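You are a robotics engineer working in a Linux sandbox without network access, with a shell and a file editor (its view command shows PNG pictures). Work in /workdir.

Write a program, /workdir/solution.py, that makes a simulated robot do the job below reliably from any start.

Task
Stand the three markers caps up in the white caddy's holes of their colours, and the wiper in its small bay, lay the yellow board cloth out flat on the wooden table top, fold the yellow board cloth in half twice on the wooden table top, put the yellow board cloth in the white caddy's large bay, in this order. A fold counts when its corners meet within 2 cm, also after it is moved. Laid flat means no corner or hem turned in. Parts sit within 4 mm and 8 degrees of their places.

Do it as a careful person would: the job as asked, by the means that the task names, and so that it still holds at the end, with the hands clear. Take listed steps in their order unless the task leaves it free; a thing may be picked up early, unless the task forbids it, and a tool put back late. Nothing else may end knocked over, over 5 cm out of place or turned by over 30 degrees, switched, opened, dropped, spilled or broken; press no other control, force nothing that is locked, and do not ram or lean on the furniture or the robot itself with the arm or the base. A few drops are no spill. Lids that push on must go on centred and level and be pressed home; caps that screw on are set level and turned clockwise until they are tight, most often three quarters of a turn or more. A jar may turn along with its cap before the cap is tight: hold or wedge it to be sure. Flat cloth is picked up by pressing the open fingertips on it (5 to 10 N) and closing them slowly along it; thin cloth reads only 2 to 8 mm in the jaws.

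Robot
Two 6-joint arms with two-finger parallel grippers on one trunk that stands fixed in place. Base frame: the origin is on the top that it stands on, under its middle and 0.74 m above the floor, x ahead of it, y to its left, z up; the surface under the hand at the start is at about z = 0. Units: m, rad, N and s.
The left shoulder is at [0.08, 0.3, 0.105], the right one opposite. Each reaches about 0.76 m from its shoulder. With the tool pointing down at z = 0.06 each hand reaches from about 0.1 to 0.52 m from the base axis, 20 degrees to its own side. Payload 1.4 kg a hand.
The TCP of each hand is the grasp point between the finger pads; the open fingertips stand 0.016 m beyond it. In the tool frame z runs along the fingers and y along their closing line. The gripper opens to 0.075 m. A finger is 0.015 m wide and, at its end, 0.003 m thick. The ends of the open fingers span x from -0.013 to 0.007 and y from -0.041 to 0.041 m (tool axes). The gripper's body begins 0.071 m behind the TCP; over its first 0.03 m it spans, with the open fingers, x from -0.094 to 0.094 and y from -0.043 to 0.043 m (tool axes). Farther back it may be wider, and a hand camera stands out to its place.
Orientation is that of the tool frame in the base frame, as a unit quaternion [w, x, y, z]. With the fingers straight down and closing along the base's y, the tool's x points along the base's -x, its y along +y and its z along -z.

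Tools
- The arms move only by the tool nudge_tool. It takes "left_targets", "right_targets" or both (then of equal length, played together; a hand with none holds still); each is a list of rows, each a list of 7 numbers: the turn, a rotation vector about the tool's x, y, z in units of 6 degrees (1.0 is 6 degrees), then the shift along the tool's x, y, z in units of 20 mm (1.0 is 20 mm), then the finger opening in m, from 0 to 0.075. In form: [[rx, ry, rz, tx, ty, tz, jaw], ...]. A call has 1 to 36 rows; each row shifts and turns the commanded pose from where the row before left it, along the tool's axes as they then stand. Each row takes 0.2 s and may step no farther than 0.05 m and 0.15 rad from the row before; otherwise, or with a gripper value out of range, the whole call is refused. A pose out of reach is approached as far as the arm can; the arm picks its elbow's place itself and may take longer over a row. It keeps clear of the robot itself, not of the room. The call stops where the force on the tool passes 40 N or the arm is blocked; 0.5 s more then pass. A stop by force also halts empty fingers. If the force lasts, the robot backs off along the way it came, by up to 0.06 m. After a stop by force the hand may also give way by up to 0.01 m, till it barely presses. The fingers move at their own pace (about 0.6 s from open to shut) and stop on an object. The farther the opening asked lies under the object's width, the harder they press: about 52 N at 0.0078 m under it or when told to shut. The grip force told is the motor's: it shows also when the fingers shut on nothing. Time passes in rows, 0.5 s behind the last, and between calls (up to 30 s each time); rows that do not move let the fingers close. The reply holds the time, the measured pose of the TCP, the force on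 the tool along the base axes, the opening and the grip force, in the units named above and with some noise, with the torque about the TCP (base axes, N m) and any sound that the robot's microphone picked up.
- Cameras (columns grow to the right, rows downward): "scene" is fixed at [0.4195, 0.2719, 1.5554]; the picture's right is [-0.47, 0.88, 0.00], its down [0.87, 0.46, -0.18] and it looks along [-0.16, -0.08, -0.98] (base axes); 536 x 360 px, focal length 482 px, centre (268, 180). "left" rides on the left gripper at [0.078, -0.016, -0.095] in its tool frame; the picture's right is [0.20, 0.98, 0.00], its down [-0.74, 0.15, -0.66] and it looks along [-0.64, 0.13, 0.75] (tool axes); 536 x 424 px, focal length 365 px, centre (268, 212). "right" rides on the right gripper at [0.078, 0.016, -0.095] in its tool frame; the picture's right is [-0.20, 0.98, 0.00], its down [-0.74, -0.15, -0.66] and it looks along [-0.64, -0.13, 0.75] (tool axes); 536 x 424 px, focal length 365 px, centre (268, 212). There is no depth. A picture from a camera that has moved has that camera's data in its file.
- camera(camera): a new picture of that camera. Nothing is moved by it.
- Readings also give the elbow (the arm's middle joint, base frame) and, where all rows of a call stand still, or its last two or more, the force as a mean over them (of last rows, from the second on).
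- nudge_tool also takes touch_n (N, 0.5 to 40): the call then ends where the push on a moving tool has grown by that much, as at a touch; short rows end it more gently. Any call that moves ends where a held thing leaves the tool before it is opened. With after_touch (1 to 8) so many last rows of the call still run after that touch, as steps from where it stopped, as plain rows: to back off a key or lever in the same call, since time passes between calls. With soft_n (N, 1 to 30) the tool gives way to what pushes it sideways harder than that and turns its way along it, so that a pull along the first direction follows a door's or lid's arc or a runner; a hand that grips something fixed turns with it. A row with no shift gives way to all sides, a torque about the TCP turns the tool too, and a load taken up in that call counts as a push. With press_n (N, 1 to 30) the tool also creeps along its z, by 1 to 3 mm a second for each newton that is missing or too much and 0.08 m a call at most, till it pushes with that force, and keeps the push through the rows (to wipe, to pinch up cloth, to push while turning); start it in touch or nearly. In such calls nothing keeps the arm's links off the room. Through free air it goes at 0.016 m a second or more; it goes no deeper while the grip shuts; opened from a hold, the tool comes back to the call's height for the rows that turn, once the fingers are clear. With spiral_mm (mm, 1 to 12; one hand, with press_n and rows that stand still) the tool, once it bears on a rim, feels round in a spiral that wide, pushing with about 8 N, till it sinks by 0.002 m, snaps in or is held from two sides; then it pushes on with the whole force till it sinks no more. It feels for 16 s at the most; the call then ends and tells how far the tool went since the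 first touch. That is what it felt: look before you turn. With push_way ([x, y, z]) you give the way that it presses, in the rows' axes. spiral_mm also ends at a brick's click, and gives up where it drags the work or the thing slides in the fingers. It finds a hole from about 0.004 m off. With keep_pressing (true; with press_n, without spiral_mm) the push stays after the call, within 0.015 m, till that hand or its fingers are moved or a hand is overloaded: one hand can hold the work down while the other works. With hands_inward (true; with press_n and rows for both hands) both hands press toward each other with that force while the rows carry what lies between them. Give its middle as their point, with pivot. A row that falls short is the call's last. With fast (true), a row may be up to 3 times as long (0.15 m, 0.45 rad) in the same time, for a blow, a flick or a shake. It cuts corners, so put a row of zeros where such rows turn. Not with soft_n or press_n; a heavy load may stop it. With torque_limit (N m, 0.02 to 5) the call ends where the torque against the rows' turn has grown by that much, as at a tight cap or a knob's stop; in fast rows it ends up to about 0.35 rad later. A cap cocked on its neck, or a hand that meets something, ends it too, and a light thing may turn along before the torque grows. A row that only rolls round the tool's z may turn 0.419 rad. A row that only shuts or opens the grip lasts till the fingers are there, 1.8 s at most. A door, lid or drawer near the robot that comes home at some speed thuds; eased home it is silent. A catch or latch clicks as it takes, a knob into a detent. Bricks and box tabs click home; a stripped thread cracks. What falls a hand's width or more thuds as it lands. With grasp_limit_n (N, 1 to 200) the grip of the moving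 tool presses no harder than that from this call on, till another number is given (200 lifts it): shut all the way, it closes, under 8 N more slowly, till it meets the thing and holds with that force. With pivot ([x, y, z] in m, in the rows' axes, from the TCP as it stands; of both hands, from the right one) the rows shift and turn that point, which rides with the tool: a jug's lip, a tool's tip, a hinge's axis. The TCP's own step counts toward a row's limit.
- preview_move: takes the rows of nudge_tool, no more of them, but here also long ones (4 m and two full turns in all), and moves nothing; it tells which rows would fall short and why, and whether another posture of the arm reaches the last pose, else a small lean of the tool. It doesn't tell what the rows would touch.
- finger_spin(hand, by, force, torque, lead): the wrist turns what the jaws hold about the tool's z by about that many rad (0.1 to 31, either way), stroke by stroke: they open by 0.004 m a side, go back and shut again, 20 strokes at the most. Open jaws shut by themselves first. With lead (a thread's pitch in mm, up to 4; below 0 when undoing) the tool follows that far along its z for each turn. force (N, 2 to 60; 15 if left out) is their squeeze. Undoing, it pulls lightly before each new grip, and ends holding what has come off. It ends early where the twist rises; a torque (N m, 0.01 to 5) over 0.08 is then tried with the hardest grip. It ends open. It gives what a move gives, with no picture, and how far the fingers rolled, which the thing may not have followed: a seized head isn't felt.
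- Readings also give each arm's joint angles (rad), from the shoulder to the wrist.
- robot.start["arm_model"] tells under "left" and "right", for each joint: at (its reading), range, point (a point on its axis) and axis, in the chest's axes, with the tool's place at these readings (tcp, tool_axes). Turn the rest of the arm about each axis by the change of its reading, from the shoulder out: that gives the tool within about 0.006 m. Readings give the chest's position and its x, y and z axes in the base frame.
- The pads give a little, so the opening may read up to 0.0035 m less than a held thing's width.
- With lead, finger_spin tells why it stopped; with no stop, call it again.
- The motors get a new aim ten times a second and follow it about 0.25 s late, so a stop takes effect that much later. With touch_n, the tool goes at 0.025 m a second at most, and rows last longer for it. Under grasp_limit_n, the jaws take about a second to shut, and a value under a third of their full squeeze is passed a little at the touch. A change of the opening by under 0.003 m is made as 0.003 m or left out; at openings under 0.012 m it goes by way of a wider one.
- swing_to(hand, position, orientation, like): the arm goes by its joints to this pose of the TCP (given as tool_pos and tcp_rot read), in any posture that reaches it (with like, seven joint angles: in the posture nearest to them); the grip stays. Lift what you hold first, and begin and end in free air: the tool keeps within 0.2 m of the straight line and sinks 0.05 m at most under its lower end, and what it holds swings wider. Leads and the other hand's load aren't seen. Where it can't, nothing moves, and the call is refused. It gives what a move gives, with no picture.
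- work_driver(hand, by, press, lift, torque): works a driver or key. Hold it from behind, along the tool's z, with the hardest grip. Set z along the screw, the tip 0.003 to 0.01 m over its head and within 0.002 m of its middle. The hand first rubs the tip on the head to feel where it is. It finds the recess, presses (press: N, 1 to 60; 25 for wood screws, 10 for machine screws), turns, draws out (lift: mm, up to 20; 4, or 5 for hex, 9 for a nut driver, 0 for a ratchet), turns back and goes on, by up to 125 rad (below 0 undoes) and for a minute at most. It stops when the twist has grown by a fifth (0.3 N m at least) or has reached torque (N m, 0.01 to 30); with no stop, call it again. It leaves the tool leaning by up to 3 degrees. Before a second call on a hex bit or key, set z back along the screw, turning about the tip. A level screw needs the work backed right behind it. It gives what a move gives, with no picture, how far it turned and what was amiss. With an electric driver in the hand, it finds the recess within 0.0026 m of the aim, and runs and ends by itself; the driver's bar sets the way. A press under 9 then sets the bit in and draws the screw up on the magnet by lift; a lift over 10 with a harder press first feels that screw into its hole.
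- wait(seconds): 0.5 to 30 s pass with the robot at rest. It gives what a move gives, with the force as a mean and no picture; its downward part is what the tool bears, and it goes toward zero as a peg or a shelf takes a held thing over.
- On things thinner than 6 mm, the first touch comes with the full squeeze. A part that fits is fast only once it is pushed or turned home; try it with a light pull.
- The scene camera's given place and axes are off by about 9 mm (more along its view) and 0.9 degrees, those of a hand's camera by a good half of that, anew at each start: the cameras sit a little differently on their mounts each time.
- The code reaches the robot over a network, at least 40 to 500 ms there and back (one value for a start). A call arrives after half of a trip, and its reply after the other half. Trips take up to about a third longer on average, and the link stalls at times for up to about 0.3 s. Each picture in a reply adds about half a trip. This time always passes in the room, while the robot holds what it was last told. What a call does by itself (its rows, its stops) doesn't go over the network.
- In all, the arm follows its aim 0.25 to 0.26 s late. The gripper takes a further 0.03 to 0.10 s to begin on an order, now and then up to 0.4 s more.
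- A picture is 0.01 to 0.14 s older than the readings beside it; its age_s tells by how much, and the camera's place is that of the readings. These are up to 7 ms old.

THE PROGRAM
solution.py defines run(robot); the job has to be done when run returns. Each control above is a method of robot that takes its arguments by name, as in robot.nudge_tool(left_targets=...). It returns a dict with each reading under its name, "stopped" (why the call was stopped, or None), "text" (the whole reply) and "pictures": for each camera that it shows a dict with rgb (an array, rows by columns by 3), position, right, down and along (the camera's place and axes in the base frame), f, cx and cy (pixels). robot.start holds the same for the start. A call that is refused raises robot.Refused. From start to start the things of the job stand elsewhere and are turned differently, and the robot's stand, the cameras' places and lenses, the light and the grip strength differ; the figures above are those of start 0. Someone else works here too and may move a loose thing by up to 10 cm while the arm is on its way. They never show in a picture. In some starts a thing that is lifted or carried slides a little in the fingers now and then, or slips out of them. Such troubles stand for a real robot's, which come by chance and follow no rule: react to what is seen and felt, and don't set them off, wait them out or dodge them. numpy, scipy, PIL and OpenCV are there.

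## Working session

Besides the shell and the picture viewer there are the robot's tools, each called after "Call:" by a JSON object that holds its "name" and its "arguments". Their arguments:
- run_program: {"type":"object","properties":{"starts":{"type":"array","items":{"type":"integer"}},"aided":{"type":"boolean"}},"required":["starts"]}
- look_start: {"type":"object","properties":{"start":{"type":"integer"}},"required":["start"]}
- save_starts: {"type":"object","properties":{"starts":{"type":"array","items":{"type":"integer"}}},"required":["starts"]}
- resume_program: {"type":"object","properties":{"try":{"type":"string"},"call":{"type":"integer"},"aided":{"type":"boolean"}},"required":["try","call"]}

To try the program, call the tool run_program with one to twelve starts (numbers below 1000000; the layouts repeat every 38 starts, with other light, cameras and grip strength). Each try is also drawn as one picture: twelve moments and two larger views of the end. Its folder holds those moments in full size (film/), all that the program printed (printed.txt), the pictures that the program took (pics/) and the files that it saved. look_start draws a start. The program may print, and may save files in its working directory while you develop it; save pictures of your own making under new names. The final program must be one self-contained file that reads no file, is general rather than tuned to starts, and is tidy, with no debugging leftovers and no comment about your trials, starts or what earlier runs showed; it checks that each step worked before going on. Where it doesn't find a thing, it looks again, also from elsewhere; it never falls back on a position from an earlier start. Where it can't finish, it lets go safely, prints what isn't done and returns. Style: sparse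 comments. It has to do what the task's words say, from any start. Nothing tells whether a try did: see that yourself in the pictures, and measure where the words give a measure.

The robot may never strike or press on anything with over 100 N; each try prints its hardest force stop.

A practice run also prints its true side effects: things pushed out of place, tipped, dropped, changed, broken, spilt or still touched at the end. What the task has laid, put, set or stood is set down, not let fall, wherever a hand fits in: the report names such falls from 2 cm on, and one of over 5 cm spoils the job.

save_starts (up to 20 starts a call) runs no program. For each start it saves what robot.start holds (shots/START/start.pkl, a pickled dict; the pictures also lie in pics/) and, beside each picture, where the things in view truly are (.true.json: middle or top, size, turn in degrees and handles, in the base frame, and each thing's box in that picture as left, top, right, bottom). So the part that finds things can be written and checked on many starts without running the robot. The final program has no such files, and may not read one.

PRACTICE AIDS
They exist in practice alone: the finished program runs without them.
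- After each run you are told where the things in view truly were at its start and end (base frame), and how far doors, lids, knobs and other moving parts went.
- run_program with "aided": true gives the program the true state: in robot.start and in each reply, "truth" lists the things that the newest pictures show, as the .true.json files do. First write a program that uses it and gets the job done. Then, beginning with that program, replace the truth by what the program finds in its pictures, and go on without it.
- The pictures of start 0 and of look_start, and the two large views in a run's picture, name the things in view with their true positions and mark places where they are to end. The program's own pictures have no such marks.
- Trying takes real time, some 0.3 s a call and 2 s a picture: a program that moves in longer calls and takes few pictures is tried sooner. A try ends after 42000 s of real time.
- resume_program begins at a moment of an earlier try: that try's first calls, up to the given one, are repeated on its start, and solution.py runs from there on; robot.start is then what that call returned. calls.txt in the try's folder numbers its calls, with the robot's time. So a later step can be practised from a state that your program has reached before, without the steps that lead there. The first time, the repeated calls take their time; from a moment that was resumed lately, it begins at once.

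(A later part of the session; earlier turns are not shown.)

```bash
cd /workdir; cat dev/src/h_outline.py dev/src/k_main.py dev/src/f_bench.py; cat dev/dbg.py dev/dbgc.py dev/exp_s6.py
```

```text
CLOTH_SIDE = 0.295
TABLE = Plan((-0.05, 0.65), (-0.3, 0.9), 0.002)


def top_view(views, colours, z):
    """How like the colours each cell of the table is, and how far off the nearest camera that saw it was."""
    total, weights = 0, 1e-9
    for view in views:
        eye = view.camera.position
        weight = (TABLE.draw(view, view.clear, z) > 0.99) / ((TABLE.x - eye[0]) ** 2 + (TABLE.y - eye[1]) ** 2 + eye[2] ** 2) ** 4
        total = total + weight * TABLE.draw(view, np.max([view.likeness(colour) for colour in colours], 0), z)
        weights = weights + weight
    return total / weights, np.float32(weights ** -0.125)


class Corner:
    """A corner of the cloth's outline: its tip, the ways along its edges and into it, and where these edges would meet."""

    def __init__(self, tip, lines):
        self.tip, self.edges, self.apex = tip, [way for _, way in lines], crossing(lines)[0]
        self.inward = unit(sum(self.edges))
        self.is_square = abs(self.edges[0] @ self.edges[1]) < 0.35


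class Outline:
    """The cloth's outline on the table, pieced together from views."""

    def __init__(self, views, z=0.002):
        yellow, ranges = top_view(views, ["yellow"], z)
        self.mask = cv2.morphologyEx(np.uint8(yellow > 0.5), cv2.MORPH_OPEN, np.ones((3, 3), np.uint8))
        contours = cv2.findContours(cv2.morphologyEx(self.mask, cv2.MORPH_CLOSE, np.ones((7, 7), np.uint8)),
                                    cv2.RETR_EXTERNAL, cv2.CHAIN_APPROX_NONE)[0]
        cells = max(contours, key=cv2.contourArea)[:, 0] if contours else np.zeros((1, 2), np.int32)
        self.share = cv2.contourArea(cells) * (TABLE.step / CLOTH_SIDE) ** 2
        self.found = self.share > 0.015
        cells = ndimage.gaussian_filter1d(cells.astype(float), 1.0, axis=0, mode="wrap")
        closed = np.r_[cells, cells[:1]]
        lengths = np.r_[0, np.cumsum(np.linalg.norm(np.diff(closed, axis=0), axis=1))]
        cells = np.stack([np.interp(np.arange(0, lengths[-1] + 1e-6, 1.0), lengths, column) for column in closed.T], 1)
        self.points = np.c_[TABLE.to_table(cells), np.zeros(len(cells))]
        self.ranges = sample(cv2.dilate(ranges, np.ones((5, 5), np.uint8)), cells, 10.0)
        self.seen = self.ranges < 2

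    def stretch(self, index, steps):
        return (index + steps) % len(self.points)

    def inward(self, index):
        behind, ahead = self.points[self.stretch(index, np.array([-12, 12]))]
        return unit(np.cross(ahead - behind, UP))

    def corner(self, index, steps=range(3, 20)):
        lines = []
        for sign in (-1, 1):
            points = self.points[self.stretch(index, sign * np.array(steps))]
            way = np.linalg.svd(points - points.mean(0), full_matrices=False)[2][0]
            lines.append((points.mean(0), way * np.sign(way @ (points[-1] - points[0]))))
        return Corner(self.points[index], lines)

    def tip(self, way):
        """The corner that reaches farthest this way, or None if it is not in sight."""
        index = int(np.argmax(self.points @ way))
        return self.corner(index) if self.found and self.seen[self.stretch(index, np.arange(-4, 5))].all() else None

    def edge(self, near, inward, radius=0.03):
        """Where the outline crosses the line that runs inward through this point, or None."""
        offsets = self.points[self.seen] - at_height(near, 0)
        along = offsets[(np.abs(offsets @ np.cross(UP, inward)) < 0.012) & (np.abs(offsets @ inward) < radius)] @ inward
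        return at_height(near, 0) + inward * np.median(along) if self.found and len(along) > 2 else None

    def cover(self, quad, side, width):
        """How much of the band along this side of the quad is covered."""
        ends = quad.corners[[side, side - 3]]
        band = np.zeros_like(self.mask)
        cv2.fillPoly(band, [np.int32(TABLE.to_cells(np.r_[ends, ends[::-1] + width * quad.inward[side]]))], 1)
        return np.sum(band * self.mask) / band.sum()

    def quad(self, ahead):
        """The four outermost corners, for sides that run about along and across this way."""
        angle = rad(cv2.minAreaRect(np.float32(self.points[:, :2] * 1000))[2])
        ahead = heading(bearing(ahead) + wrap(angle - bearing(ahead), np.pi / 2))
        return Quad(self, [int(np.argmax(self.points @ (x * ahead + y * np.cross(UP, ahead))))
                           for x, y in ((-1, 1), (-1, -1), (1, -1), (1, 1))])


def cloth_middle(view):
    outline = Outline([view])
    return outline.points.mean(0) if outline.share > 0.06 else None


class Quad:
    """Corners: near left, near right, far right, far left. Side k runs from corner k to the next one."""

    def __init__(self, outline, indices):
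        ends, self.share = [outline.corner(index, range(4, 25)) for index in indices], outline.share
        self.corners = np.array([end.apex if end.is_square and distance(end.apex, end.tip) < 0.015 else end.tip for end in ends])
        self.blunts = np.array([distance(outline.corner(index, range(12, 36)).apex, outline.points[index]) for index in indices])
        sides = np.roll(self.corners, -1, 0) - self.corners
        self.lengths = np.linalg.norm(sides, axis=1)
        self.along = sides / (self.lengths[:, None] + 1e-9)
        self.inward = np.cross(UP, self.along)
        self.skews = np.abs(np.arcsin((self.along * np.roll(self.along, 1, 0)).sum(1).clip(-1, 1)))
        depths = np.abs(((outline.points[:, None] - self.corners) * self.inward).sum(2))
        self.dents = np.array([depths[depths.argmin(1) == k, k].max(initial=0) for k in range(4)])

    def on_side(self, k, inset):
        """The point of side k that is this far from its first corner or, below zero, from its second one."""
        return self.corners[(k + (inset < 0)) % 4] + self.along[k] * inset

    def measures(self, depth, width, slack, dent):
        """Whether it is a rectangle of this size."""
        return (np.abs(self.lengths - [width, depth, width, depth]).max() < slack and self.dents.max() < dent
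                and self.skews.max() < rad(10))


def run(robot):
    bench = Bench(robot)
    parts, cloth = Parts(bench), Cloth(bench)
    steps = {"standing the markers in their holes": lambda: [parts.stand_marker(colour) for colour in bench.hole_colours[::-1]],
             "putting the wiper in its bay": parts.stow_wiper,
             "spreading, folding and stowing the cloth": cloth.put_away}
    try:
        bench.survey()
        for name in list(steps):
            steps[name]()
            del steps[name]
    except (Failed, robot.Refused) as error:
        print(f"Stopped: {error}. Not done: {'; '.join(steps)}.")
        with suppress(Failed, robot.Refused):
            parts.put_back()
            cloth.set_down()
    with suppress(Failed, robot.Refused):
        bench.body.park(bench.left, bench.right)


# Joint readings from which each hand's camera sees the caddy; the first joint counts from the caddy's bearing.
CADDY_POSTURES = {
    "left": [[0.73, -0.28, 2.33, 0.67, 2.73, -1.47], [0.47, 0.12, 1.74, 1.36, 2.15, -0.2], [-0.19, 0.3, 1.36, 1.33, 1.48, -1.36],
             [-0.17, 0.5, 1.17, 1.39, 1.71, 0.68], [-0.88, 0.28, 1.67, 1.16, 0.63, 0.23], [-0.83, -0.28, 1.95, 0.83, 1.03, 1.76]],
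    "right": [[-0.06, 0.61, 0.97, 0.6, 2.06, -1.83], [-0.27, 0.55, 1.16, 0.51, 1.42, -1.84], [-0.25, 0.5, 1.45, -0.07, 1.54, -1.91],
              [-0.34, 0.85, 1.15, -0.04, 0.47, 1.53]]}


class Bench:
    """Finds the things on the table."""

    def __init__(self, robot):
        self.body = Body(robot)
        self.left, self.right = self.body.left, self.body.right
        self.casts, self.views = {}, []
        self.caddy, self.hole_colours = None, None

    def look(self, arm=None):
        name = "scene" if arm is None else arm.side
        picture = self.body.call("camera", camera=name)["pictures"][name]
        if name not in self.casts:
            self.casts[name] = colour_cast([View(picture, arm)])
        view = View(picture, arm, self.casts[name])
        self.views = [view] + self.views[:9]
        return view

    def look_over(self, arm, point, yaw=None, back=0.04):
        yaw = bearing(point - arm.base) if yaw is None else yaw
        out = at_height(point, 0) - back * heading(yaw) - arm.base
        place = arm.base + unit(out) * max(np.linalg.norm(out), 0.13) + 0.125 * UP
        self.body.travel({arm: arm.within_reach(self.body.over_posts(pointing(place, yaw)))})
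        return self.look(arm)

    def search(self, name, spot, colours):
        """What spot finds in the newest views or in new ones of the whole table. Patches of its colours are looked at first."""
        arm, views, visited = self.left, list(self.views), [UP]
        places = [arm.base + reach * heading(rad(angle))
                  for reach, angles in ((0.3, (-15, 20, 55, -50, 85)), (0.18, (70, 10, -50)), (0.4, (-55, -25, 5, 35, 65))) for angle in angles]
        for _ in range(24):
            for view in views:
                found = spot(view)
                if found is not None:
                    return found
            clues = [blob.centre for view in views for colour in colours for blob in view.blobs(colour, 0.012, 2.5e-4, 6e-3)]
            places = [clue for clue in clues if 0.12 < distance(clue, arm.base) < 0.5 and clue[1] > 0 and not self.is_placed(clue)] + places
            places = [place for place in places if min(distance(place, other) for other in visited) > 0.035]
            if not places:
                break
            visited.append(places[0])
            arm.jaw = JAW_OPEN
            views = [self.look_over(arm, places[0], back=0.075), self.look()]
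        raise Failed(f"the {name} was not found")

    def is_placed(self, point):
        return self.caddy is not None and on_holes(self.caddy, point)

    def survey(self):
        """Finds the caddy and calibrates both arms on it."""
        for _ in range(3):
            self.body.park(self.right)
            self.views = []
            first = self.look_over(self.left, self.left.base + 0.3 * heading(rad(-35)))
            self.look()
            rough, self.hole_colours = self.search("caddy", rough_caddy, ["green"])
            calibration = Calibration([self.left, self.right], rough)
            views = self.circle_caddy(calibration, first)
            views += self.circle_caddy(calibration, self.look_over(self.right, self.right.base + 0.42 * heading(rad(65))))
            self.body.park(self.right)
            calibration.solve()
            calibration.sightings, calibration.rings = [], []
            for view in views:
                calibration.add_edges(view)
            if np.sum(calibration.solve() < 2.5) >= len(views) - 1:
                self.caddy = calibration.caddy
                return
        raise Failed("the caddy could not be measured")

    def circle_caddy(self, calibration, first):
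        arm, views = first.arm, []
        calibration.add_fingers(first)
        calibration.solve()
        for posture in CADDY_POSTURES[arm.side]:
            self.body.travel({arm: posture + np.eye(6)[0] * bearing(calibration.caddy[:3, 3] - arm.base) * arm.axes[0, 2]})
            views.append(self.look(arm))
            calibration.add_fingers(views[-1])
            calibration.add_rings(views[-1], self.hole_colours)
            calibration.solve()
            calibration.add_edges(views[-1], search=len(views) < 3)
        return views

    def caddy_in(self, view):
        """The caddy's pose as this view sees it, or None."""
        view = view.without("orange").without("yellow")
        fit = fit_caddy(view, self.caddy, spread=CALIBRATED)
        if fit.share < 0.55:
            guess = caddy_at_rings(view, self.caddy, self.hole_colours)
            others = [fit_caddy(view, guess, spread=CALIBRATED), fit_caddy(view, guess, search=True)]
            fit = max(zip([fit] + others, (0.05, 0.05, -0.1)), key=lambda pair: pair[0].share + pair[1])[0]
        if fit.share < 0.42 or fit.count < 30:
            return None
        if distance(fit.pose[:3, 3], self.caddy[:3, 3]) > 0.008:
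            old, self.caddy = self.caddy, flat_frame(*fit.pose[:2, 3], bearing(fit.pose[:3, 0]))
            self.body.posts = [apply(self.caddy @ inverse(old), post) for post in self.body.posts]
        return fit.pose


import pickle, traceback, time
np.set_printoptions(linewidth=200, suppress=True, precision=4)
LOG = open('log.txt', 'w'); COUNT = dict(call=0, pic=0)
def log(*a): print(*a, file=LOG, flush=True)
_call = Body.call
def call(self, tool, **k):
    r = _call(self, tool, **k); COUNT['call'] += 1
    if tool == 'camera':
        COUNT['pic'] += 1; self.truth = r.get('truth'); log(COUNT['call'], 'camera', k['camera'])
    else:
        arms = [a for a in (self.left, self.right) if a.side + '_targets' in k]
        log(COUNT['call'], 't%.1f' % r['clock'], *[f"{a.side[0]}{len(k[a.side+'_targets'])} {(a.position*1000).round(1)} w{a.width*1000:.1f} g{r[a.side+'_grasp_force']:.0f} f{r[a.side+'_wrist_force'][2]:.0f} roll{np.degrees(a.pose[2,1]):.1f}" for a in arms], {n: v for n, v in k.items() if 'targets' not in n} or '', (r['stopped'] or '')[:70], '|'.join(l for l in r['text'].splitlines() if 'sound' in l or 'short' in l))
    return r
Body.call = call
_look = Bench.look
VIEWS = []
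def look(self, arm=None):
    v = _look(self, arm); v.n = COUNT['call']; v.fits = []
    VIEWS.append(dict(n=v.n, picture=v.picture, side=arm and arm.side, reply={k: x for k, x in self.body.reply.items() if k != 'pictures'}, camera=v.camera.pose, mount=arm and arm.mount, offsets=arm and arm.offsets, truth=self.body.truth, fits=v.fits, cast=self.casts['scene' if arm is None else arm.side]))
    return v
Bench.look = look
QUIET = []
def quiet(f):
    def g(view, *a, **k):
        QUIET.append(1); r = f(view, *a, **k); QUIET.pop()
        if not QUIET: note(view, r)
        return r
    return g
def note(v, f):
    v.fits.append((f.model.__name__, f.camera.pose, f.pose, f.share))
    log('   fit', v.n, f.model.__name__, '%.2f' % f.share, f.count, (f.pose[:3, 3] * 1000).round(1), np.degrees(rotvec(f.pose[:3, :3])).round(1))
fit_caddy, held_marker = quiet(fit_caddy), quiet(held_marker)
_fit = Fit.__init__
def fit_init(self, sights, model, guess, spread, stages, pivot=None):
    _fit(self, sights, model, guess, spread, stages, pivot)
    v, c = sights[0]; self.model, self.camera = model, c
    if model is not ring_edges and hasattr(v, 'fits') and not QUIET:
        note(v, self)
Fit.__init__ = fit_init
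_solve = Calibration.solve
def cal_solve(self):
    m = _solve(self); log('   cal', m.round(1), [np.degrees(a.offsets[:6]).round(1).tolist() for a in self.arms], (self.caddy[:3, 3] * 1000).round(1), len(self.tips)); return m
Calibration.solve = cal_solve
_miss = Body.miss
def miss(self, arm, goal):
    m = _miss(self, arm, goal); log('   miss %.1f dz %.1f' % (m * 1000, (arm.position[2] - goal[2, 3]) * 1000)); return m
Body.miss = miss
def save_state(bench, name='state.pkl'):
    robot, views = bench.body.robot, bench.views
    bench.body.robot = None; bench.views = []
    pickle.dump(dict(call=COUNT['call'], casts=bench.casts, caddy=bench.caddy, colours=bench.hole_colours, posts=bench.body.posts, arms={a.side: vars(a) for a in (bench.left, bench.right)}), open(name, 'wb'))
    bench.body.robot, bench.views = robot, views
class Packed:
    def __init__(s, rgb): s.data = cv2.imencode('.jpg', rgb, [cv2.IMWRITE_JPEG_QUALITY, 96, cv2.IMWRITE_JPEG_SAMPLING_FACTOR, cv2.IMWRITE_JPEG_SAMPLING_FACTOR_444])[1].tobytes()
    def __reduce__(s): return eval, ("__import__('cv2').imdecode(__import__('numpy').frombuffer(d, 'uint8'), 1)", dict(d=s.data))
def guarded(f):
    def run(robot):
        try: f(robot)
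        except Exception: print(traceback.format_exc()[-900:]); log(traceback.format_exc())
        packed = [dict(v, picture=dict(v['picture'], rgb=Packed(v['picture']['rgb']))) for v in VIEWS[:330]]
        pickle.dump(packed, open('views.pkl', 'wb'))
    return run
def restore(robot, run, name='state.pkl'):
    S = pickle.load(open(f'/workdir/runs/{run}/{name}', 'rb')); now = robot.start
    first = pickle.load(open(f'/workdir/runs/{run}/start.pkl', 'rb')); pickle.dump(first, open('start.pkl', 'wb'))
    class Old: start = first
    bench = Bench(Old); bench.body.robot = robot
    for a in (bench.left, bench.right): vars(a).update(S['arms'][a.side]); a.offsets = np.r_[a.offsets, 0, 0, 0][:9]
    bench.casts, bench.caddy, bench.hole_colours, bench.body.posts = S['casts'], S['caddy'], S['colours'], S['posts']
    bench.body.call('wait', seconds=0.5); COUNT['call'] = S['call']; COUNT['call'] += 1
    return bench
def restore3(robot):
    bench = restore(robot, '011_start3'); c = pickle.load(open('/workdir/dev/cal3.pkl', 'rb'))
    for a, (o, m) in zip((bench.left, bench.right), c): a.offsets, a.mount = np.r_[o, 0, 0, 0], m
    bench.caddy = c[2]; bench.body.posts = [at_height(p, 0.139) for p in apply(c[2], HOLES)]
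    bench.casts['right'] = pickle.load(open('/workdir/runs/013_start3/views.pkl', 'rb'))[0]['cast']
    return bench
def T(bench, tag=''):
    t = [t for t in bench.body.truth or [] if 'cloth' in t['name']]
    log('  TRUTH', tag, t and [(np.array(t[0]['own_corners']) * 1000).astype(int).tolist(), t[0]['lies_open'], t[0]['top_z']])

def S(bench, tag=''):
    v = bench.look(); T(bench, tag); return v
def desc(c):
    return None if c is None else ((c.tip * 1000).astype(int)[:2], 'in', int(np.degrees(bearing(c.inward))), c.is_square)
def again(robot, run, name='state.pkl'):
    return restore(robot, run, name)
def variant():
    import fcntl
    with open('/workdir/dev/queue.txt', 'r+') as f:
        fcntl.flock(f, fcntl.LOCK_EX); lines = f.read().splitlines(); f.seek(0); f.truncate(); f.write('\n'.join(lines[1:]))
    log('VARIANT', lines[0], time.strftime('%H:%M:%S')); return eval('dict(%s)' % lines[0])
def mm(x): return (np.array(x) * 1000).round().astype(int).tolist()
def spy(cls, name, before=None, after=None):
    f = getattr(cls, name)
    def g(self, *a, **k):
        if before: before(self, *a, **k)
        try: r = f(self, *a, **k)
        except Failed as e:
            if not hasattr(e, 'told'): e.told = 1; log('  !!', name, e)
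            raise
        if after: after(self, r, *a, **k)
        return r
    setattr(cls, name, g)
def stage(name):
    def before(self, *a, **k):
        log('==', name, 'call', COUNT['call'], time.strftime('%H:%M:%S'))
        save_state(self.bench, 'state%d.pkl' % COUNT['call'])
        pickle.dump((name, getattr(self, 'spot', 0), getattr(self, 'table_edge', 0), [(type(x).__name__, vars(x)) if hasattr(x, '__dict__') else (None, x) for x in a if name != 'lay']), open('stage%d.pkl' % COUNT['call'], 'wb'))
    return before
for _n in ('unfurl', 'spread', 'lay', 'smooth', 'fold_once', 'fold_again', 'stow', 'set_down'): spy(Cloth, _n, stage(_n))
spy(Cloth, 'find_spot', None, lambda s, r: log('  spot', mm(s.spot), s.table_edge))
spy(Cloth, 'fold_over')
spy(Outline, 'cover', None, lambda s, r, *a: (T(BENCH[0], 'halfway'), log('  cover %.2f' % r)))
spy(Hands, 'sight', None, lambda s, r, arm, c, *a: (log('  SIGHT', arm.side[0], COUNT['call'], 'tips', mm(tips_of(arm)), 'corner', mm(r), 'moved', mm(r - c)), T(s.bench, 'sight')))
def told_quad(s, q, *a): log('  quad %.2f' % q.share, mm(q.corners[:, :2]), mm(q.lengths), 'dents', mm(q.dents), 'blunts', mm(q.blunts), np.degrees(q.skews).astype(int))
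spy(Outline, 'quad', None, told_quad)
spy(Hands, 'measure', None, lambda s, o, *a: (T(s.bench, 'measured'), log('  share %.2f' % o.share)))
spy(Hands, 'find_tip', None, lambda s, c, *a: (T(s.bench, 'tip'), log('  tip', desc(c))))
spy(Outline, 'edge', None, lambda s, p, near, *a: log('  sight', mm(near), p is not None and mm(p - near)))
_hanging_tip = hanging_tip
def hanging_tip(view, line):
    r = _hanging_tip(view, line); log('  hanging', mm(line), r and (mm(r[0]), mm(r[1]))); return r
spy(Hands, 'close_on', lambda s, arm, tip, best, jam: (T(s.bench, 'hang'), log('  close_on', mm(tip), int(np.degrees(best)))), lambda s, r, arm, *a: log('  closed_on', int(np.degrees(r)), 'lean', int(np.degrees(np.linalg.norm(tilt_of(arm)))), mm(arm.width)))
spy(Hands, 'hover', None, lambda s, r, *a: T(s.bench, 'hover'))
spy(Hands, 'catch', None, lambda s, r, arm, *a: (s.bench.look(arm), T(s.bench, 'caught')))
spy(Hands, 'pinch', None, lambda s, r, grasps, *a, **k: ([s.bench.look(arm) for arm in grasps], T(s.bench, 'closed'), log('  pressed', [mm(g.point) for g in grasps.values()])) if PEEK else None)
spy(Hands, 'carry', None, lambda s, r, routes, *a: S(s.bench, 'high') if PEEK and max(tips_of(arm)[2] for arm in routes) > 0.25 else None); spy(Cloth, 'fold_again')
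PEEK = True
for _n in ('pick_marker', 'move_marker', 'press_home', 'insert_marker', 'pick_wiper', 'seat_wiper', 'put_back'): spy(Parts, _n, stage(_n))
for _n in ('marker_stands', 'wiper_sits'): spy(Parts, _n, None, lambda s, r, *a: log('  check', r))
spy(Bench, 'survey'); spy(Bench, 'search'); spy(Cloth, 'put_away', stage('put_away'))
BENCH = []
_init = Bench.__init__
def bench_init(self, robot):
    _init(self, robot); BENCH[:] = [self]
    if robot.start['clock'] < 0.01: pickle.dump(robot.start, open('start.pkl', 'wb'))
Bench.__init__ = bench_init
def resume(robot, run, call):
    bench = restore(robot, run, 'state%d.pkl' % call); name, spot, edge, a = pickle.load(open(f'/workdir/runs/{run}/stage{call}.pkl', 'rb'))
    cloth = Cloth(bench); cloth.spot, cloth.table_edge = spot, edge
    def thaw(kind, x):
        if kind is None: return x
        o = object.__new__(globals()[kind]); vars(o).update(x); return o
    return cloth, [thaw(*x) for x in a]
import random, os
random.seed(os.urandom(8))
c = random.choice
BEGAN = time.time(); CAP = 72 * 60
try: VAR = variant()
except Exception: VAR = dict(stroke1=True, follow2=0.018, follow3=0.026)
PRESSED = {}
_grip = Body.grip
def grip(self, jaws, rows=1, **o):
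    r = _grip(self, jaws, rows, **o)
    if 'press_n' in o and min(jaws.values()) > 0: PRESSED.update({a: (a.pose, a.width) for a in jaws})
    return r
Body.grip = grip
_pinch = Hands.pinch
def pinch(self, grasps, poses, follow):
    follow = {'fold_again': VAR['follow2'], 'stow': VAR['follow3']}.get(KIND[0], follow)
    edges = {a: g.point for a, g in grasps.items()}
    _pinch(self, grasps, poses, follow)
    for a, g in grasps.items():
        P, w = PRESSED[a]; y = P[:3, 1] * np.sign(P[:3, 1] @ g.inward); tips = apply(P, FINGER_END)
        log('SCOOP', dict(kind=KIND[0], arm=a.side[0], n=COUNT['call'], depth=mm(g.jaw - g.gap), gap=mm(g.gap), tilt=round(float(np.degrees(g.tilt)), 1), follow=follow,
            io=round(float(g.inward @ unit(g.point - a.base)), 2), lean=int(np.degrees(np.arcsin(abs(P[2, 0])))), true_tilt=round(float(np.degrees(np.arcsin(y[2]))), 1),
            true_gap=round(float((edges[a] - tips) @ g.inward + w / 2) * 1000, 1), z=round(float(tips[2]) * 1000, 1), w=round(a.width * 1000, 1), held=bool(holds_cloth(a))))
Hands.pinch = pinch
KIND = ['job']; LAST = [None]
for _n in ('unfurl', 'spread', 'smooth', 'fold_once', 'fold_again', 'stow', 'set_down'):
    spy(Cloth, _n, lambda s, *a, _n=_n: (KIND.__setitem__(0, _n), LAST.__setitem__(0, None)), lambda s, r, *a, _n=_n: LAST.__setitem__(0, _n))
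def corners(bench):
    t = [t for t in bench.body.truth or [] if 'cloth' in t['name']]
    return np.array(t[0]['own_corners']) if t else None
def peek(hands, arms, tag):
    log('  PEEK', KIND[0], tag, [(a.side[0], hands.bench.look(a).n, mm(tips_of(a))) for a in arms]); T(hands.bench, tag)
spy(Hands, 'pat', None, lambda s, r, places, z: peek(s, list(places)[:1], 'patted'))
spy(Hands, 'stroke', None, lambda s, r, routes: (log('  STROKE', [mm(x) for x in routes.values()]), peek(s, list(routes)[:1], 'stroked')))
spy(Cloth, 'fold_over', None, lambda s, r, *a: peek(s.hands, [s.left], 'before'))
spy(Hands, 'let_go', lambda s, arms, *a, **k: peek(s, arms, 'lowered') if KIND[0] == 'stow' else None)
_stretch = Cloth.stretch
def stretch(s, corners, way, z, pulls=None):
    if KIND[0] == 'smooth': peek(s.hands, [s.left], 'before')
    if KIND[0] == 'smooth' or VAR['stroke1']: return _stretch(s, corners, way, z, pulls)
    s.hands.pat({arm: (corner - 0.011 * (out + way), unit(out + way)) for arm, (corner, out) in corners.items()}, z)
Cloth.stretch = stretch
def closeups(cloth, points, tag, drop=0.05):
    hands, body = cloth.hands, cloth.body
    for p in points:
        for arm in ([cloth.left, cloth.right] if p[1] < 0.08 else [cloth.left]):
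            try:
                pose = arm.true_pose(hands.viewpoint(arm, p)); eye = (pose @ arm.mount)[:3, 3]; arm.jaw = JAW_OPEN
                body.travel({arm: shifted(pose, (p - eye) * drop / eye[2])}); log('  CLOSEUP', tag, arm.side[0], hands.look(arm).n); T(cloth.bench, 'closeup')
            except Setback as e: log('  closeup', e)
    body.park(cloth.right)
_measure = Hands.measure
def measure(self, *a):
    cloth = CLOTH[0]; last, LAST[0], KIND[0] = LAST[0], None, 'job'; age = time.time() - BEGAN
    try: extras(self, cloth, last)
    except Exception: log(traceback.format_exc())
    if age > CAP - 360 and last not in ('smooth', 'fold_once', 'fold_again', 'stow') or age > CAP + 360: raise Failed('time')
    return _measure(self, *a)
Hands.measure = measure
def extras(self, cloth, last):
    if last in ('fold_once', 'fold_again', 'stow'):
        S(self.bench, 'RESULT ' + last); C = corners(self.bench)
        if C is not None and last in ('fold_again', 'stow'): closeups(cloth, [at_height(C.mean(0), 0) + [-0.015, 0.015, 0]], last)
        if C is not None and last == 'fold_once' and np.ptp(C[:, 0]) < 0.08:
            order = np.argsort(C[:, 1]); middle = C.mean(0) - 0.07 * AHEAD
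            closeups(cloth, [at_height(C[p].mean(0) + 0.015 * np.sign(middle - C[p[0]]), 0) for p in (order[:2], order[2:])], last)
        if C is not None and last == 'stow':
            for step in (np.array([0, -0.014, 0]), c([1, -1]) * np.array([0.012, 0, 0])):
                arm = cloth.left; p = at_height(C.mean(0), 0) + [-0.05, 0.06, 0]; arm.jaw = 0.004
                self.body.travel({arm: arm.within_reach(pointing(p + 0.07 * UP, rad(20)))})
                self.touch({arm: (p, STILL)}, 0.012); self.stroke({arm: [step]}); S(self.bench, 'RESULT nudged')
                closeups(cloth, [at_height(corners(self.bench).mean(0), 0) + [-0.015, 0.015, 0]], 'nudged')
_is_stowed = Cloth.is_stowed
def is_stowed(s, o):
    r = _is_stowed(s, o); log('  stowed', r); return r and time.time() - BEGAN > CAP - 25 * 60
Cloth.is_stowed = is_stowed
_is_packet = Cloth.is_packet
Cloth.is_packet = lambda s, q: _is_packet(s, q) and q.corners[:, 1].mean() < 0.5
spy(Cloth, 'fold_once', lambda s, *a: S(s.bench, 'FLAT'))
CLOTH = []
spy(Cloth, 'put_away', lambda s, *a: CLOTH.append(s))
run = guarded(run)
```

```bash
cd /workdir; cat dev/src/a_base.py dev/src/b_motion.py
```

```text
"""Tidies markers, a wiper and a board cloth into a caddy with a two-armed robot."""
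from contextlib import suppress
from copy import copy
from functools import partial
from itertools import cycle, product

import cv2
import numpy as np
from scipy import ndimage
from scipy.optimize import least_squares
from scipy.spatial.transform import Rotation

UP = np.array([0.0, 0.0, 1.0])
DOWN = np.diag([-1.0, 1.0, -1.0])
JOINTS = [0, 1, 3, 4, 5, 6]
ELBOW = np.eye(6)[2]
JAW_OPEN = 0.075
TIP = 0.016
rad = np.radians


class Failed(Exception):
    """A step could not be done."""


class Setback(Failed):
    """Something went amiss that another try may mend."""


def rot(vector):
    return cv2.Rodrigues(np.array(vector, float))[0]


def rotvec(matrix):
    return Rotation.from_matrix(matrix).as_rotvec()


def nearest_rotation(matrix):
    u, _, v = np.linalg.svd(matrix)
    return u @ v


def unit(vector):
    return np.asarray(vector, float) / (np.linalg.norm(vector) + 1e-12)


def distance(a, b):
    return float(np.linalg.norm(np.subtract(a, b)))


def wrap(angle, period=2 * np.pi):
    return (angle + period / 2) % period - period / 2


def bearing(vector):
    return float(np.arctan2(vector[1], vector[0]))


def heading(angle):
    return np.array([np.cos(angle), np.sin(angle), 0.0])


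def at_height(point, z):
    return np.array([point[0], point[1], z], float)


def crossing(lines):
    """The point nearest to these lines, each a point and a way, and how far they miss it."""
    planes, start = [np.eye(3) - np.outer(way, way) for _, way in lines], lines[-1][0]
    pull = sum(plane @ (point - start) for plane, (point, _) in zip(planes, lines))
    nearest = start + np.linalg.lstsq(sum(planes), pull, rcond=1e-6)[0]
    return nearest, max(np.linalg.norm(plane @ (nearest - point)) for plane, (point, _) in zip(planes, lines))


def frame(position, axes):
    pose = np.eye(4)
    pose[:3, :3], pose[:3, 3] = axes, position
    return pose


def flat_frame(x, y, yaw, z=0.0):
    return frame([x, y, z], rot(yaw * UP))


def twist(vector):
    return frame(vector[3:6], rot(vector[:3]))


def inverse(pose):
    return frame(-pose[:3, :3].T @ pose[:3, 3], pose[:3, :3].T)


def apply(pose, points):
    return np.asarray(points, float) @ pose[:3, :3].T + pose[:3, 3]


def shifted(pose, shift):
    return frame(pose[:3, 3] + shift, pose[:3, :3])


def blend(a, b, share):
    turn = rotvec(a[:3, :3].T @ b[:3, :3])
    return frame(a[:3, 3] + share * (b[:3, 3] - a[:3, 3]), a[:3, :3] @ rot(share * turn))


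def pointing(position, yaw, lean=0.0):
    """Tool pose with the fingers down, leaning forward along yaw; the jaws close across yaw."""
    return frame(position, rot(yaw * UP) @ rot([0, -lean, 0]) @ DOWN)


class Camera:
    def __init__(self, pose, picture):
        self.pose, self.f = pose, picture["f"]
        self.centre = np.array([picture["cx"], picture["cy"]]) - 0.5
        self.position = pose[:3, 3]

    def project(self, points):
        local = (np.asarray(points, float) - self.position) @ self.pose[:3, :3]
        return local[..., :2] / np.maximum(local[..., 2:], 1e-3) * self.f + self.centre

    def rays(self, pixels):
        flat = (np.asarray(pixels, float) - self.centre) / self.f
        return np.concatenate([flat, np.ones_like(flat[..., :1])], -1) @ self.pose[:3, :3].T

    def on_plane(self, pixels, z):
        rays = self.rays(pixels)
        return self.position + rays * (z - self.position[2]) / np.minimum(rays[..., 2:], -1e-3)


def given_pose(picture):
    axes = np.array([picture["right"], picture["down"], picture["along"]]).T
    return frame(picture["position"], nearest_rotation(axes))


class Arm:
    """Kinematics of one arm. Its offsets (six of the joints, three of the base) and its camera mount get calibrated."""

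    def __init__(self, side, start):
        model, chest = start["arm_model"][side], np.array(start["chest position"])
        self.side = side
        self.at = np.array(model["at"])[JOINTS]
        self.limits = np.array(model["range"])[JOINTS]
        self.points = np.array(model["point"])[JOINTS] + chest
        self.axes = np.array([unit(a) for a in np.array(model["axis"])[JOINTS]])
        self.home = frame(model["tcp"] + chest, nearest_rotation(np.array(model["tool_axes"]).T))
        self.base = at_height(self.points[0], 0.0)
        self.offsets = np.zeros(9)
        self.jaw = start[side + "_width"]
        self.load = np.zeros((0, 3))
        self.read(start)
        self.given_mount = inverse(self.read_pose) @ given_pose(start["pictures"][side])
        self.mount = self.given_mount

    def read(self, reply):
        w, x, y, z = reply[self.side + "_tcp_rot"]
        self.read_pose = frame(reply[self.side + "_tool_pos"], Rotation.from_quat([x, y, z, w]).as_matrix())
        self.joints = np.array(reply[self.side + "_joint angles"])[JOINTS]
        self.width, self.squeeze = reply[self.side + "_width"], reply[self.side + "_grasp_force"]

    def links(self, joints, offsets):
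        pose, points, axes = frame(offsets[6:], np.eye(3)), [], []
        for point, axis, angle in zip(self.points, self.axes, joints + offsets[:6] - self.at):
            points.append(apply(pose, point))
            axes.append(pose[:3, :3] @ axis)
            turn = rot(axis * angle)
            pose = pose @ frame(point - turn @ point, turn)
        return pose @ self.home, np.array(points), np.array(axes)

    def forward(self, joints):
        """The tool's pose as it is read at these joint readings."""
        return self.links(joints, np.zeros(9))[0]

    def true_pose(self, joints):
        return self.links(joints, self.offsets)[0]

    def skeleton(self, joints):
        """Points along the links, the hand and its camera."""
        pose, points, _ = self.links(joints, self.offsets)
        bends = np.r_[points, apply(pose, [[0, 0, -0.1], [0.1, 0, -0.11], [0, 0, -0.09], [0, 0, -0.02]])]
        return np.concatenate([np.linspace(a, b, int(distance(a, b) / 0.025) + 2) for a, b in zip(bends, bends[1:])])

    def correction(self, joints, offsets=None):
        return self.links(joints, self.offsets if offsets is None else offsets)[0] @ inverse(self.forward(joints))

    @property
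    def pose(self):
        return self.correction(self.joints) @ self.read_pose

    @property
    def position(self):
        return self.pose[:3, 3]

    def solve(self, goal, seed=None, margin=0.02):
        """Joint readings that put the true tool at the goal, or None."""
        if seed is None:
            toward = bearing(goal[:3, 3] - self.base) * self.axes[0, 2]
            seed = [toward, 0.5, 1.4, 1.2, 1.57, 0.0]
        lowest, highest = self.limits[:, 0] + margin + 3 * max(margin, 0) * ELBOW, self.limits[:, 1] - margin
        joints, sizes = seed + ELBOW * max(0.3 - seed[2], 0), [np.inf] * 4
        for _ in range(40):
            pose, points, axes = self.links(joints, self.offsets)
            error = np.r_[goal[:3, 3] - pose[:3, 3], 0.3 * rotvec(goal[:3, :3] @ pose[:3, :3].T)]
            sizes.append(np.linalg.norm(error))
            if sizes[-1] < 1e-4:
                return joints
            if sizes[-1] > 0.9 * sizes[-5]:
                break
            jacobian = np.c_[np.cross(axes, pose[:3, 3] - points), 0.3 * axes].T
            step = np.linalg.solve(jacobian.T @ jacobian + 2e-5 * np.eye(6), jacobian.T @ error)
            step *= min(1.0, 0.5 / np.abs(step).max())
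            joints = np.clip(joints + step, lowest, highest)
        return None

    def within_reach(self, goal, seed=None, margin=0.05):
        """The goal, leaning away from the arm's base (or back) by as little as it takes to reach it."""
        across = np.cross(unit(at_height(goal[:3, 3], 0.0) - self.base), UP)
        for lean in rad([0, 4, 8, 12, 16, 20, -8, 25, 30, -16, 36, 42, 50, 60, 70]):
            pose = frame(goal[:3, 3], rot(across * lean) @ goal[:3, :3])
            if self.solve(pose, seed, margin) is not None:
                return pose
        raise Setback(f"the {self.side} hand cannot reach {np.round(goal[:3, 3], 2)}")

    def trace(self, poses, joints):
        """Joint readings along straight lines through the poses."""
        route, count = [], 4 if len(poses) < 5 else 1
        for a, b in zip(poses, poses[1:]):
            for k in range(count):
                joints = self.solve(blend(a, b, (k + 1) / count), joints, margin=-0.03)
                if joints is None:
                    raise Setback(f"the {self.side} hand cannot reach {np.round(b[:3, 3], 2)}")
                route.append(joints)
        return route


CLUTTER_TOP, ARM_GAP = 0.095, 0.125
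PARK = {"left": rad(45), "right": rad(5)}
HAND_POINTS = np.array([(x, y * side, z) for side in (-1, 1) for x, y, z in (
    (0, 0.04, TIP), (-0.094, 0.043, -0.071), (0.1, 0.043, -0.071), (0.11, 0.03, -0.11), (-0.04, 0.04, -0.18))])


def as_rows(poses, jaws):
    steps = [inverse(a) @ b for a, b in zip(poses, poses[1:])]
    return [np.r_[rotvec(step[:3, :3]) / rad(6), step[:3, 3] / 0.02, min(jaw, JAW_OPEN)].tolist() for step, jaw in zip(steps, jaws)]


class Body:
    """Moves the arms through true poses and keeps their readings."""

    def __init__(self, robot):
        self.robot = robot
        self.left, self.right = Arm("left", robot.start), Arm("right", robot.start)
        self.reply = robot.start
        self.posts = []

    def call(self, tool, **arguments):
        reply = getattr(self.robot, tool)(**arguments)
        if "clock" in reply:
            self.reply = reply
            self.left.read(reply)
            self.right.read(reply)
        return reply

    def play(self, paths, openings=None, **options):
        """Runs paths of read poses, one row a pose. Returns why it stopped early, or None."""
        rows = {}
        for arm, path in paths.items():
            jaws = [arm.jaw] * len(path) if openings is None else arm.jaw * np.array(openings)
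            rows[arm.side + "_targets"], arm.jaw = as_rows([arm.read_pose] + path, jaws), jaws[-1]
        for first in range(0, len(next(iter(rows.values()))), 36):
            stopped = self.call("nudge_tool", **{k: v[first:first + 36] for k, v in rows.items()}, **options)["stopped"]
            if stopped:
                return stopped
        return None

    def follow(self, routes, speed, spin=0.66, **options):
        """Runs equally long lists of joint readings together, in rows that start and end softly."""
        curves = {arm: [arm.read_pose] + [arm.forward(joints) for joints in route] for arm, route in routes.items()}
        cost = np.max([[max(distance(a[:3, 3], b[:3, 3]) / speed, np.linalg.norm(rotvec(a[:3, :3].T @ b[:3, :3])) / spin, 1e-6)
                        for a, b in zip(curve, curve[1:])] for curve in curves.values()], 0)
        times = np.r_[0, np.cumsum(cost)]
        count = int(np.ceil(times[-1] / 0.2))
        weights = np.ones(count + 1 if count > 1 else 1)
        weights[[0, -1]] = 0.5
        marks = np.interp(np.cumsum(weights) / weights.sum() * times[-1], times, np.arange(len(times)))
        indices = np.minimum(marks.astype(int), len(cost) - 1)
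        stopped = self.play({arm: [blend(curve[i], curve[i + 1], m - i) for i, m in zip(indices, marks)]
                             for arm, curve in curves.items()}, **options)
        if not stopped and max(distance(arm.read_pose[:3, 3], curve[-1][:3, 3]) for arm, curve in curves.items()) > 0.035:
            return "the arm fell short"
        return stopped

    def glide(self, routes, speed=0.15, **options):
        """Straight lines through the true poses of each arm's route."""
        return self.follow({arm: arm.trace([arm.pose] + route, arm.joints) for arm, route in routes.items()}, speed, **options)

    def go(self, arm, *route, speed=0.15, **options):
        return self.glide({arm: list(route)}, speed, **options)

    def allows(self, arm, route):
        """Whether the hand can follow the route, with room to spare toward its base."""
        route = [shifted(pose, 0.008 * unit(arm.base - at_height(pose[:3, 3], 0))) for pose in route]
        try:
            poses = [arm.forward(joints) for joints in arm.trace([arm.pose] + route, arm.joints)]
        except Setback:
            return False
        rows = as_rows([arm.read_pose] + poses, [arm.jaw] * len(poses))
        return "short" not in self.robot.preview_move(**{arm.side + "_targets": rows})["text"]

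    def miss(self, arm, goal):
        """How far, seen from above, the load or else the TCP is from where the goal would have it."""
        points = arm.load if len(arm.load) else np.zeros((1, 3))
        return np.linalg.norm((apply(arm.pose, points) - apply(goal, points))[:, :2], axis=1).max()

    def settle(self, arm, goal, tolerance=0.001, tries=4):
        """Friction holds each joint back, but by the same amount whenever it comes from the same side."""
        route = arm.trace([arm.pose, goal, shifted(goal, -0.01 * UP)], arm.joints)
        joints, side = route[3], np.sign(route[-1] - route[3])
        if np.abs(joints - arm.joints).max() > 0.06:
            self.follow({arm: route[:3] + [joints - 0.02 * side]}, 0.1)
        for _ in range(tries):
            self.play({arm: [arm.forward(joints - back * side) for back in (0.018, 0.018, 0.011, 0.005, 0)]})
            if self.miss(arm, goal) < tolerance and abs(arm.position[2] - goal[2, 3]) < 0.003:
                break

    def grip(self, jaws, rows=1, **options):
        for arm, jaw in jaws.items():
            arm.jaw = jaw
        return self.play({arm: [arm.read_pose] * rows for arm in jaws}, **options)

    def gap(self, left, right):
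        """The distance between the arms at these joint readings."""
        return np.linalg.norm(self.left.skeleton(left)[:, None] - self.right.skeleton(right), axis=2).min()

    def headroom(self, arm, joints):
        """How far the hand and its load are above whatever may stand on the table."""
        points = apply(arm.true_pose(joints), np.r_[HAND_POINTS, arm.load])
        tops = np.full(len(points), CLUTTER_TOP)
        for post in self.posts:
            tops = np.maximum(tops, post[2] + np.minimum(0.015, 0.15 - 1.4 * np.linalg.norm(points[:, :2] - post[:2], axis=1)))
        return float((points[:, 2] - tops).min())

    def over_posts(self, pose):
        """The pose, raised if the fingers would come near a standing marker."""
        return shifted(pose, 0.055 * UP * any(distance(pose[:2, 3], post[:2]) < 0.085 for post in self.posts))

    def rise(self, arm, joints):
        """Joint readings on the way straight up from these ones until the hand is clear."""
        route, start = [joints], arm.true_pose(joints)
        for height in np.arange(0.015, 0.2, 0.015):
            if self.headroom(arm, route[-1]) > 0:
                break
            pose = arm.within_reach(shifted(start, UP * height), route[-1], margin=0.0)
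            route.append(arm.solve(pose, route[-1], margin=0.0))
        return route

    def passage(self, arm, start, goal):
        """Joint readings that lead up from the start, over everything and down to the goal."""
        up, down = self.rise(arm, start), self.rise(arm, goal)[::-1]
        shares = np.linspace(0, 1, 21)[1:-1, None]
        for hump in np.arange(0, 0.8, 0.05):
            over = up[-1] + shares * (down[0] - up[-1]) - hump * np.sin(np.pi * shares) * np.eye(6)[1]
            if min(self.headroom(arm, joints) for joints in over) > -0.005:
                break
        return up[1:] + list(over) + down

    def rehearse(self, legs):
        """The routes for these goals in turn, and how near they bring the arms to each other."""
        now, plan, gaps = {arm: arm.joints for arm in (self.left, self.right)}, [], []
        for leg in legs:
            routes = {arm: self.passage(arm, now[arm], goal) for arm, goal in leg.items()}
            longest = max(map(len, routes.values()))
            plan.append({arm: route + route[-1:] * (longest - len(route)) for arm, route in routes.items()})
            for k in range(longest):
                now.update({arm: route[k] for arm, route in plan[-1].items()})
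                gaps.append(self.gap(*now.values()))
        return min(gaps), plan

    def parking(self, arm):
        return arm.solve(pointing(arm.base + 0.2 * heading(PARK[arm.side]) + 0.14 * UP, PARK[arm.side], 0.2))

    def travel(self, goals, speed=0.22):
        """Takes each arm to a pose or to joint readings, from free air to free air. An empty hand gives way."""
        goals = {arm: goal if np.ndim(goal) == 1 else arm.solve(goal) for arm, goal in goals.items()}
        if any(goal is None for goal in goals.values()):
            raise Setback("a place is out of reach")
        singly = [{arm: goal} for arm, goal in goals.items()]
        orders = [[goals]] + [singly, singly[::-1]] * (len(goals) > 1)
        orders += [[{arm: self.parking(arm)}] + sorted(singly, key=lambda leg: arm in leg)
                   for arm in (self.right, self.left) if arm.jaw > 0 and list(goals) != [arm]]
        for _ in range(3):
            plans = []
            for legs in orders:
                plans.append(self.rehearse(legs))
                if plans[-1][0] > min(ARM_GAP, self.gap(self.left.joints, self.right.joints) - 0.005):
                    break
            stopped = None
            for routes in max(plans, key=lambda plan: plan[0])[1]:
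                stopped = stopped or self.follow(routes, speed)
            if not stopped:
                return
        raise Setback(f"an arm was stopped on its way: {stopped}")

    def park(self, *arms):
        for arm in arms:
            arm.jaw = JAW_OPEN
        self.travel({arm: self.parking(arm) for arm in arms})
```

```bash
cd /workdir; grep -h "SCOOP" runs/062_start*/log.txt | grep "'stow'" | cut -c1-220; cat dev/cn.sh; dev/cn.sh 062_start93 324; sed -n '/== stow call 324/,/RESULT stow/p' runs/062_start93/log.txt | cut -c1-200 | head -60; cat dev/t68.py
```

```text
SCOOP {'kind': 'stow', 'arm': 'l', 'n': 629, 'depth': 25, 'gap': 11, 'tilt': 9.0, 'follow': 0.02, 'io': 0.52, 'lean': 0, 'true_tilt': 9.3, 'true_gap': 14.1, 'z': 4.5, 'w': 2.1, 'held': True}
SCOOP {'kind': 'stow', 'arm': 'l', 'n': 412, 'depth': 25, 'gap': 11, 'tilt': 9.0, 'follow': 0.036, 'io': 0.5, 'lean': 0, 'true_tilt': 9.0, 'true_gap': 11.2, 'z': 2.7, 'w': 2.0, 'held': True}
SCOOP {'kind': 'stow', 'arm': 'l', 'n': 924, 'depth': 25, 'gap': 11, 'tilt': 9.0, 'follow': 0.02, 'io': 0.53, 'lean': 0, 'true_tilt': 9.2, 'true_gap': 10.8, 'z': 3.2, 'w': 8.0, 'held': True}
SCOOP {'kind': 'stow', 'arm': 'l', 'n': 953, 'depth': 25, 'gap': 11, 'tilt': 9.0, 'follow': 0.036, 'io': 0.41, 'lean': 0, 'true_tilt': 9.3, 'true_gap': 12.3, 'z': 2.5, 'w': 2.0, 'held': True}
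SCOOP {'kind': 'stow', 'arm': 'l', 'n': 825, 'depth': 25, 'gap': 11, 'tilt': 9.0, 'follow': 0.028, 'io': 0.57, 'lean': 0, 'true_tilt': 9.1, 'true_gap': 12.8, 'z': 3.2, 'w': 3.4, 'held': True}
SCOOP {'kind': 'stow', 'arm': 'l', 'n': 363, 'depth': 25, 'gap': 11, 'tilt': 9.0, 'follow': 0.02, 'io': 0.48, 'lean': 0, 'true_tilt': 9.1, 'true_gap': 12.9, 'z': 3.0, 'w': 2.3, 'held': True}
SCOOP {'kind': 'stow', 'arm': 'l', 'n': 696, 'depth': 25, 'gap': 11, 'tilt': 9.0, 'follow': 0.02, 'io': 0.51, 'lean': 0, 'true_tilt': 9.2, 'true_gap': 11.0, 'z': 3.1, 'w': 0.0, 'held': False}
SCOOP {'kind': 'stow', 'arm': 'l', 'n': 703, 'depth': 29, 'gap': 11, 'tilt': 9.0, 'follow': 0.02, 'io': 0.53, 'lean': 0, 'true_tilt': 8.9, 'true_gap': 13.7, 'z': 3.3, 'w': 0.0, 'held': False}
SCOOP {'kind': 'stow', 'arm': 'l', 'n': 710, 'depth': 33, 'gap': 11, 'tilt': 9.0, 'follow': 0.02, 'io': 0.55, 'lean': 0, 'true_tilt': 8.9, 'true_gap': 13.9, 'z': 3.4, 'w': 2.0, 'held': True}
SCOOP {'kind': 'stow', 'arm': 'l', 'n': 504, 'depth': 25, 'gap': 11, 'tilt': 9.0, 'follow': 0.028, 'io': 0.74, 'lean': 0, 'true_tilt': 9.5, 'true_gap': 9.3, 'z': 4.1, 'w': 3.9, 'held': True}
SCOOP {'kind': 'stow', 'arm': 'l', 'n': 343, 'depth': 25, 'gap': 11, 'tilt': 9.0, 'follow': 0.036, 'io': 0.5, 'lean': 0, 'true_tilt': 9.2, 'true_gap': 9.4, 'z': 1.7, 'w': 4.7, 'held': True}
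SCOOP {'kind': 'stow', 'arm': 'l', 'n': 691, 'depth': 25, 'gap': 11, 'tilt': 9.0, 'follow': 0.036, 'io': 0.54, 'lean': 0, 'true_tilt': 9.1, 'true_gap': 11.2, 'z': 2.0, 'w': 3.1, 'held': True}
SCOOP {'kind': 'stow', 'arm': 'l', 'n': 333, 'depth': 25, 'gap': 11, 'tilt': 9.0, 'follow': 0.028, 'io': 0.46, 'lean': 0, 'true_tilt': 9.2, 'true_gap': 12.1, 'z': 3.0, 'w': 2.2, 'held': True}
#!/bin/bash
# cn.sh run mycall : the tool's call number for my logged call (preview_move is not counted in my log)
grep -v preview_move /workdir/runs/$1/calls.txt | sed -n "$2p"; grep -m1 "^$2 " /workdir/runs/$1/log.txt | cut -c1-60
327 459.4 s camera
324 camera left
== stow call 324 17:33:15
325 t463.2 l15 [272.5 567.7 127.4] w74.7 g0 f2 roll-0.0   
326 camera left
   fit 326 caddy_edges 0.91 188 [299.5 664.8   3.6] [0.5 0.3 0.2]
327 t467.2 l16 [394.  122.8  51.7] w35.7 g0 f1 roll-9.4   
328 camera left
  sight [388, 124, 0] [0, 2, 0]
  TRUTH hover [[[461, -14, 3], [459, -19, 1], [462, -13, 14], [462, -19, 10]], 0.27, 0.014]
329 t468.9 l4 [389.6 122.9  18.8] w35.7 g0 f5 roll-9.1   
330 t469.9 l2 [389.6 122.8  18.8] w35.7 g0 f6 roll-9.1 {'press_n': 6, 'push_way': [4.4101612856920085e-18, 0.15643446402495745, 0.9876883407549287]}  
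331 t471.3 l4 [386.9  96.8  18.5] w2.2 g51 f6 roll-9.4 {'press_n': 6, 'push_way': [4.4101612856920085e-18, 0.15643446402495745, 0.9876883407549287]}  
332 t472.5 l3 [387.1  94.3  36.4] w2.2 g51 f-1 roll-9.2   
333 camera left
  TRUTH closed [[[466, -25, 3], [465, -29, 1], [474, -10, 12], [466, -30, 12]], 0.24, 0.05]
  pressed [[387, 126, 0]]
SCOOP {'kind': 'stow', 'arm': 'l', 'n': 333, 'depth': 25, 'gap': 11, 'tilt': 9.0, 'follow': 0.028, 'io': 0.46, 'lean': 0, 'true_tilt': 9.2, 'true_gap': 12.1, 'z': 3.0, 'w': 2.2, 'held': True}
334 t477.4 l20 [357.9 630.6  83.3] w2.2 g50 f-2 roll3.3   
335 t479.6 l8 [357.1 726.9  40.5] w2.1 g51 f0 roll10.0   
336 camera left
  PEEK stow lowered [('l', 336, [356, 730, 24])]
  TRUTH lowered [[[450, 609, 8], [450, 607, 6], [451, 630, 28], [450, 609, 23]], 0.23, 0.058]
337 t480.8 l1 [356.5 727.3  40.5] w30.1 g0 f2 roll10.2   
338 t482.1 l3 [355.3 727.7  86. ] w30.1 g0 f2 roll14.5   
339 camera scene
  TRUTH RESULT stow [[[451, 604, 9], [451, 601, 6], [451, 626, 31], [451, 604, 25]], 0.26, 0.031]
import re,glob,sys,numpy as np
from itertools import combinations
what=sys.argv[2]
for d in sorted(sum([glob.glob(f'runs/{r}_start*') for r in sys.argv[1].split(',')],[])):
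    L=open(d+'/log.txt').read().splitlines(); order=None; stage=None; row=None; V={}
    for i,l in enumerate(L):
        if l.startswith('VARIANT'): V=eval('dict(%s)'%l[8:-9])
        if l.startswith('=='):
            if row: print(row); row=None
            stage=l.split()[1]
            if stage==what: row='%s %4s %s'%(d.split('start')[1],l.split()[3],V.get(sys.argv[3]) if len(sys.argv)>3 else '')
        m=re.match(r'\s*TRUTH ([\w ]+?) (\[.*)',l)
        if m and eval(m[2]):
            C=np.array(eval(m[2])[0])
            if m[1]=='FLAT':
                o=np.argsort(C[:,0]); order=sorted(o[:2],key=lambda k:-C[k,1])+sorted(o[2:],key=lambda k:C[k,1])
            if row and order is not None:
                NL,NR,FR,FL=C[order]; f=lambda v:'%4d%4d%3d'%tuple(v); mx=max(np.linalg.norm(a-b) for a,b in combinations(C,2))
                if what=='fold_once' and m[1] in('before','RESULT fold_once'): row+=' |%s L%s R%s'%(m[1][:3],f(NL-FL),f(NR-FR))+(' FR%s FL%s top %d'%(f(FR),f(FL),eval(m[2])[2]*1000) if m[1][0]=='R' else '')
                if what=='fold_again' and m[1]=='RESULT fold_again': row+=' | NR%s NL%s FL%s  NL-FL%s max %d top %d'%(f(NR-FR),f(NL-FR),f(FL-FR),f(NL-FL),mx,eval(m[2])[2]*1000)
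                if what=='stow' and m[1] in('hover','closed','lowered','RESULT stow','RESULT nudged'): row+='\n    %-14s FR%s | NR%s NL%s FL%s  NL-FL%s max %d top %d'%(m[1],f(FR),f(NR-FR),f(NL-FR),f(FL-FR),f(NL-FL),mx,eval(m[2])[2]*1000)
        if row and l.startswith('SCOOP'): s=eval(l[6:]); row+=' [g%.0f w%.1f]'%(s['true_gap'],s['w'])
        if row and '!!' in l: row+=l[:50]
    if row: print(row)
```

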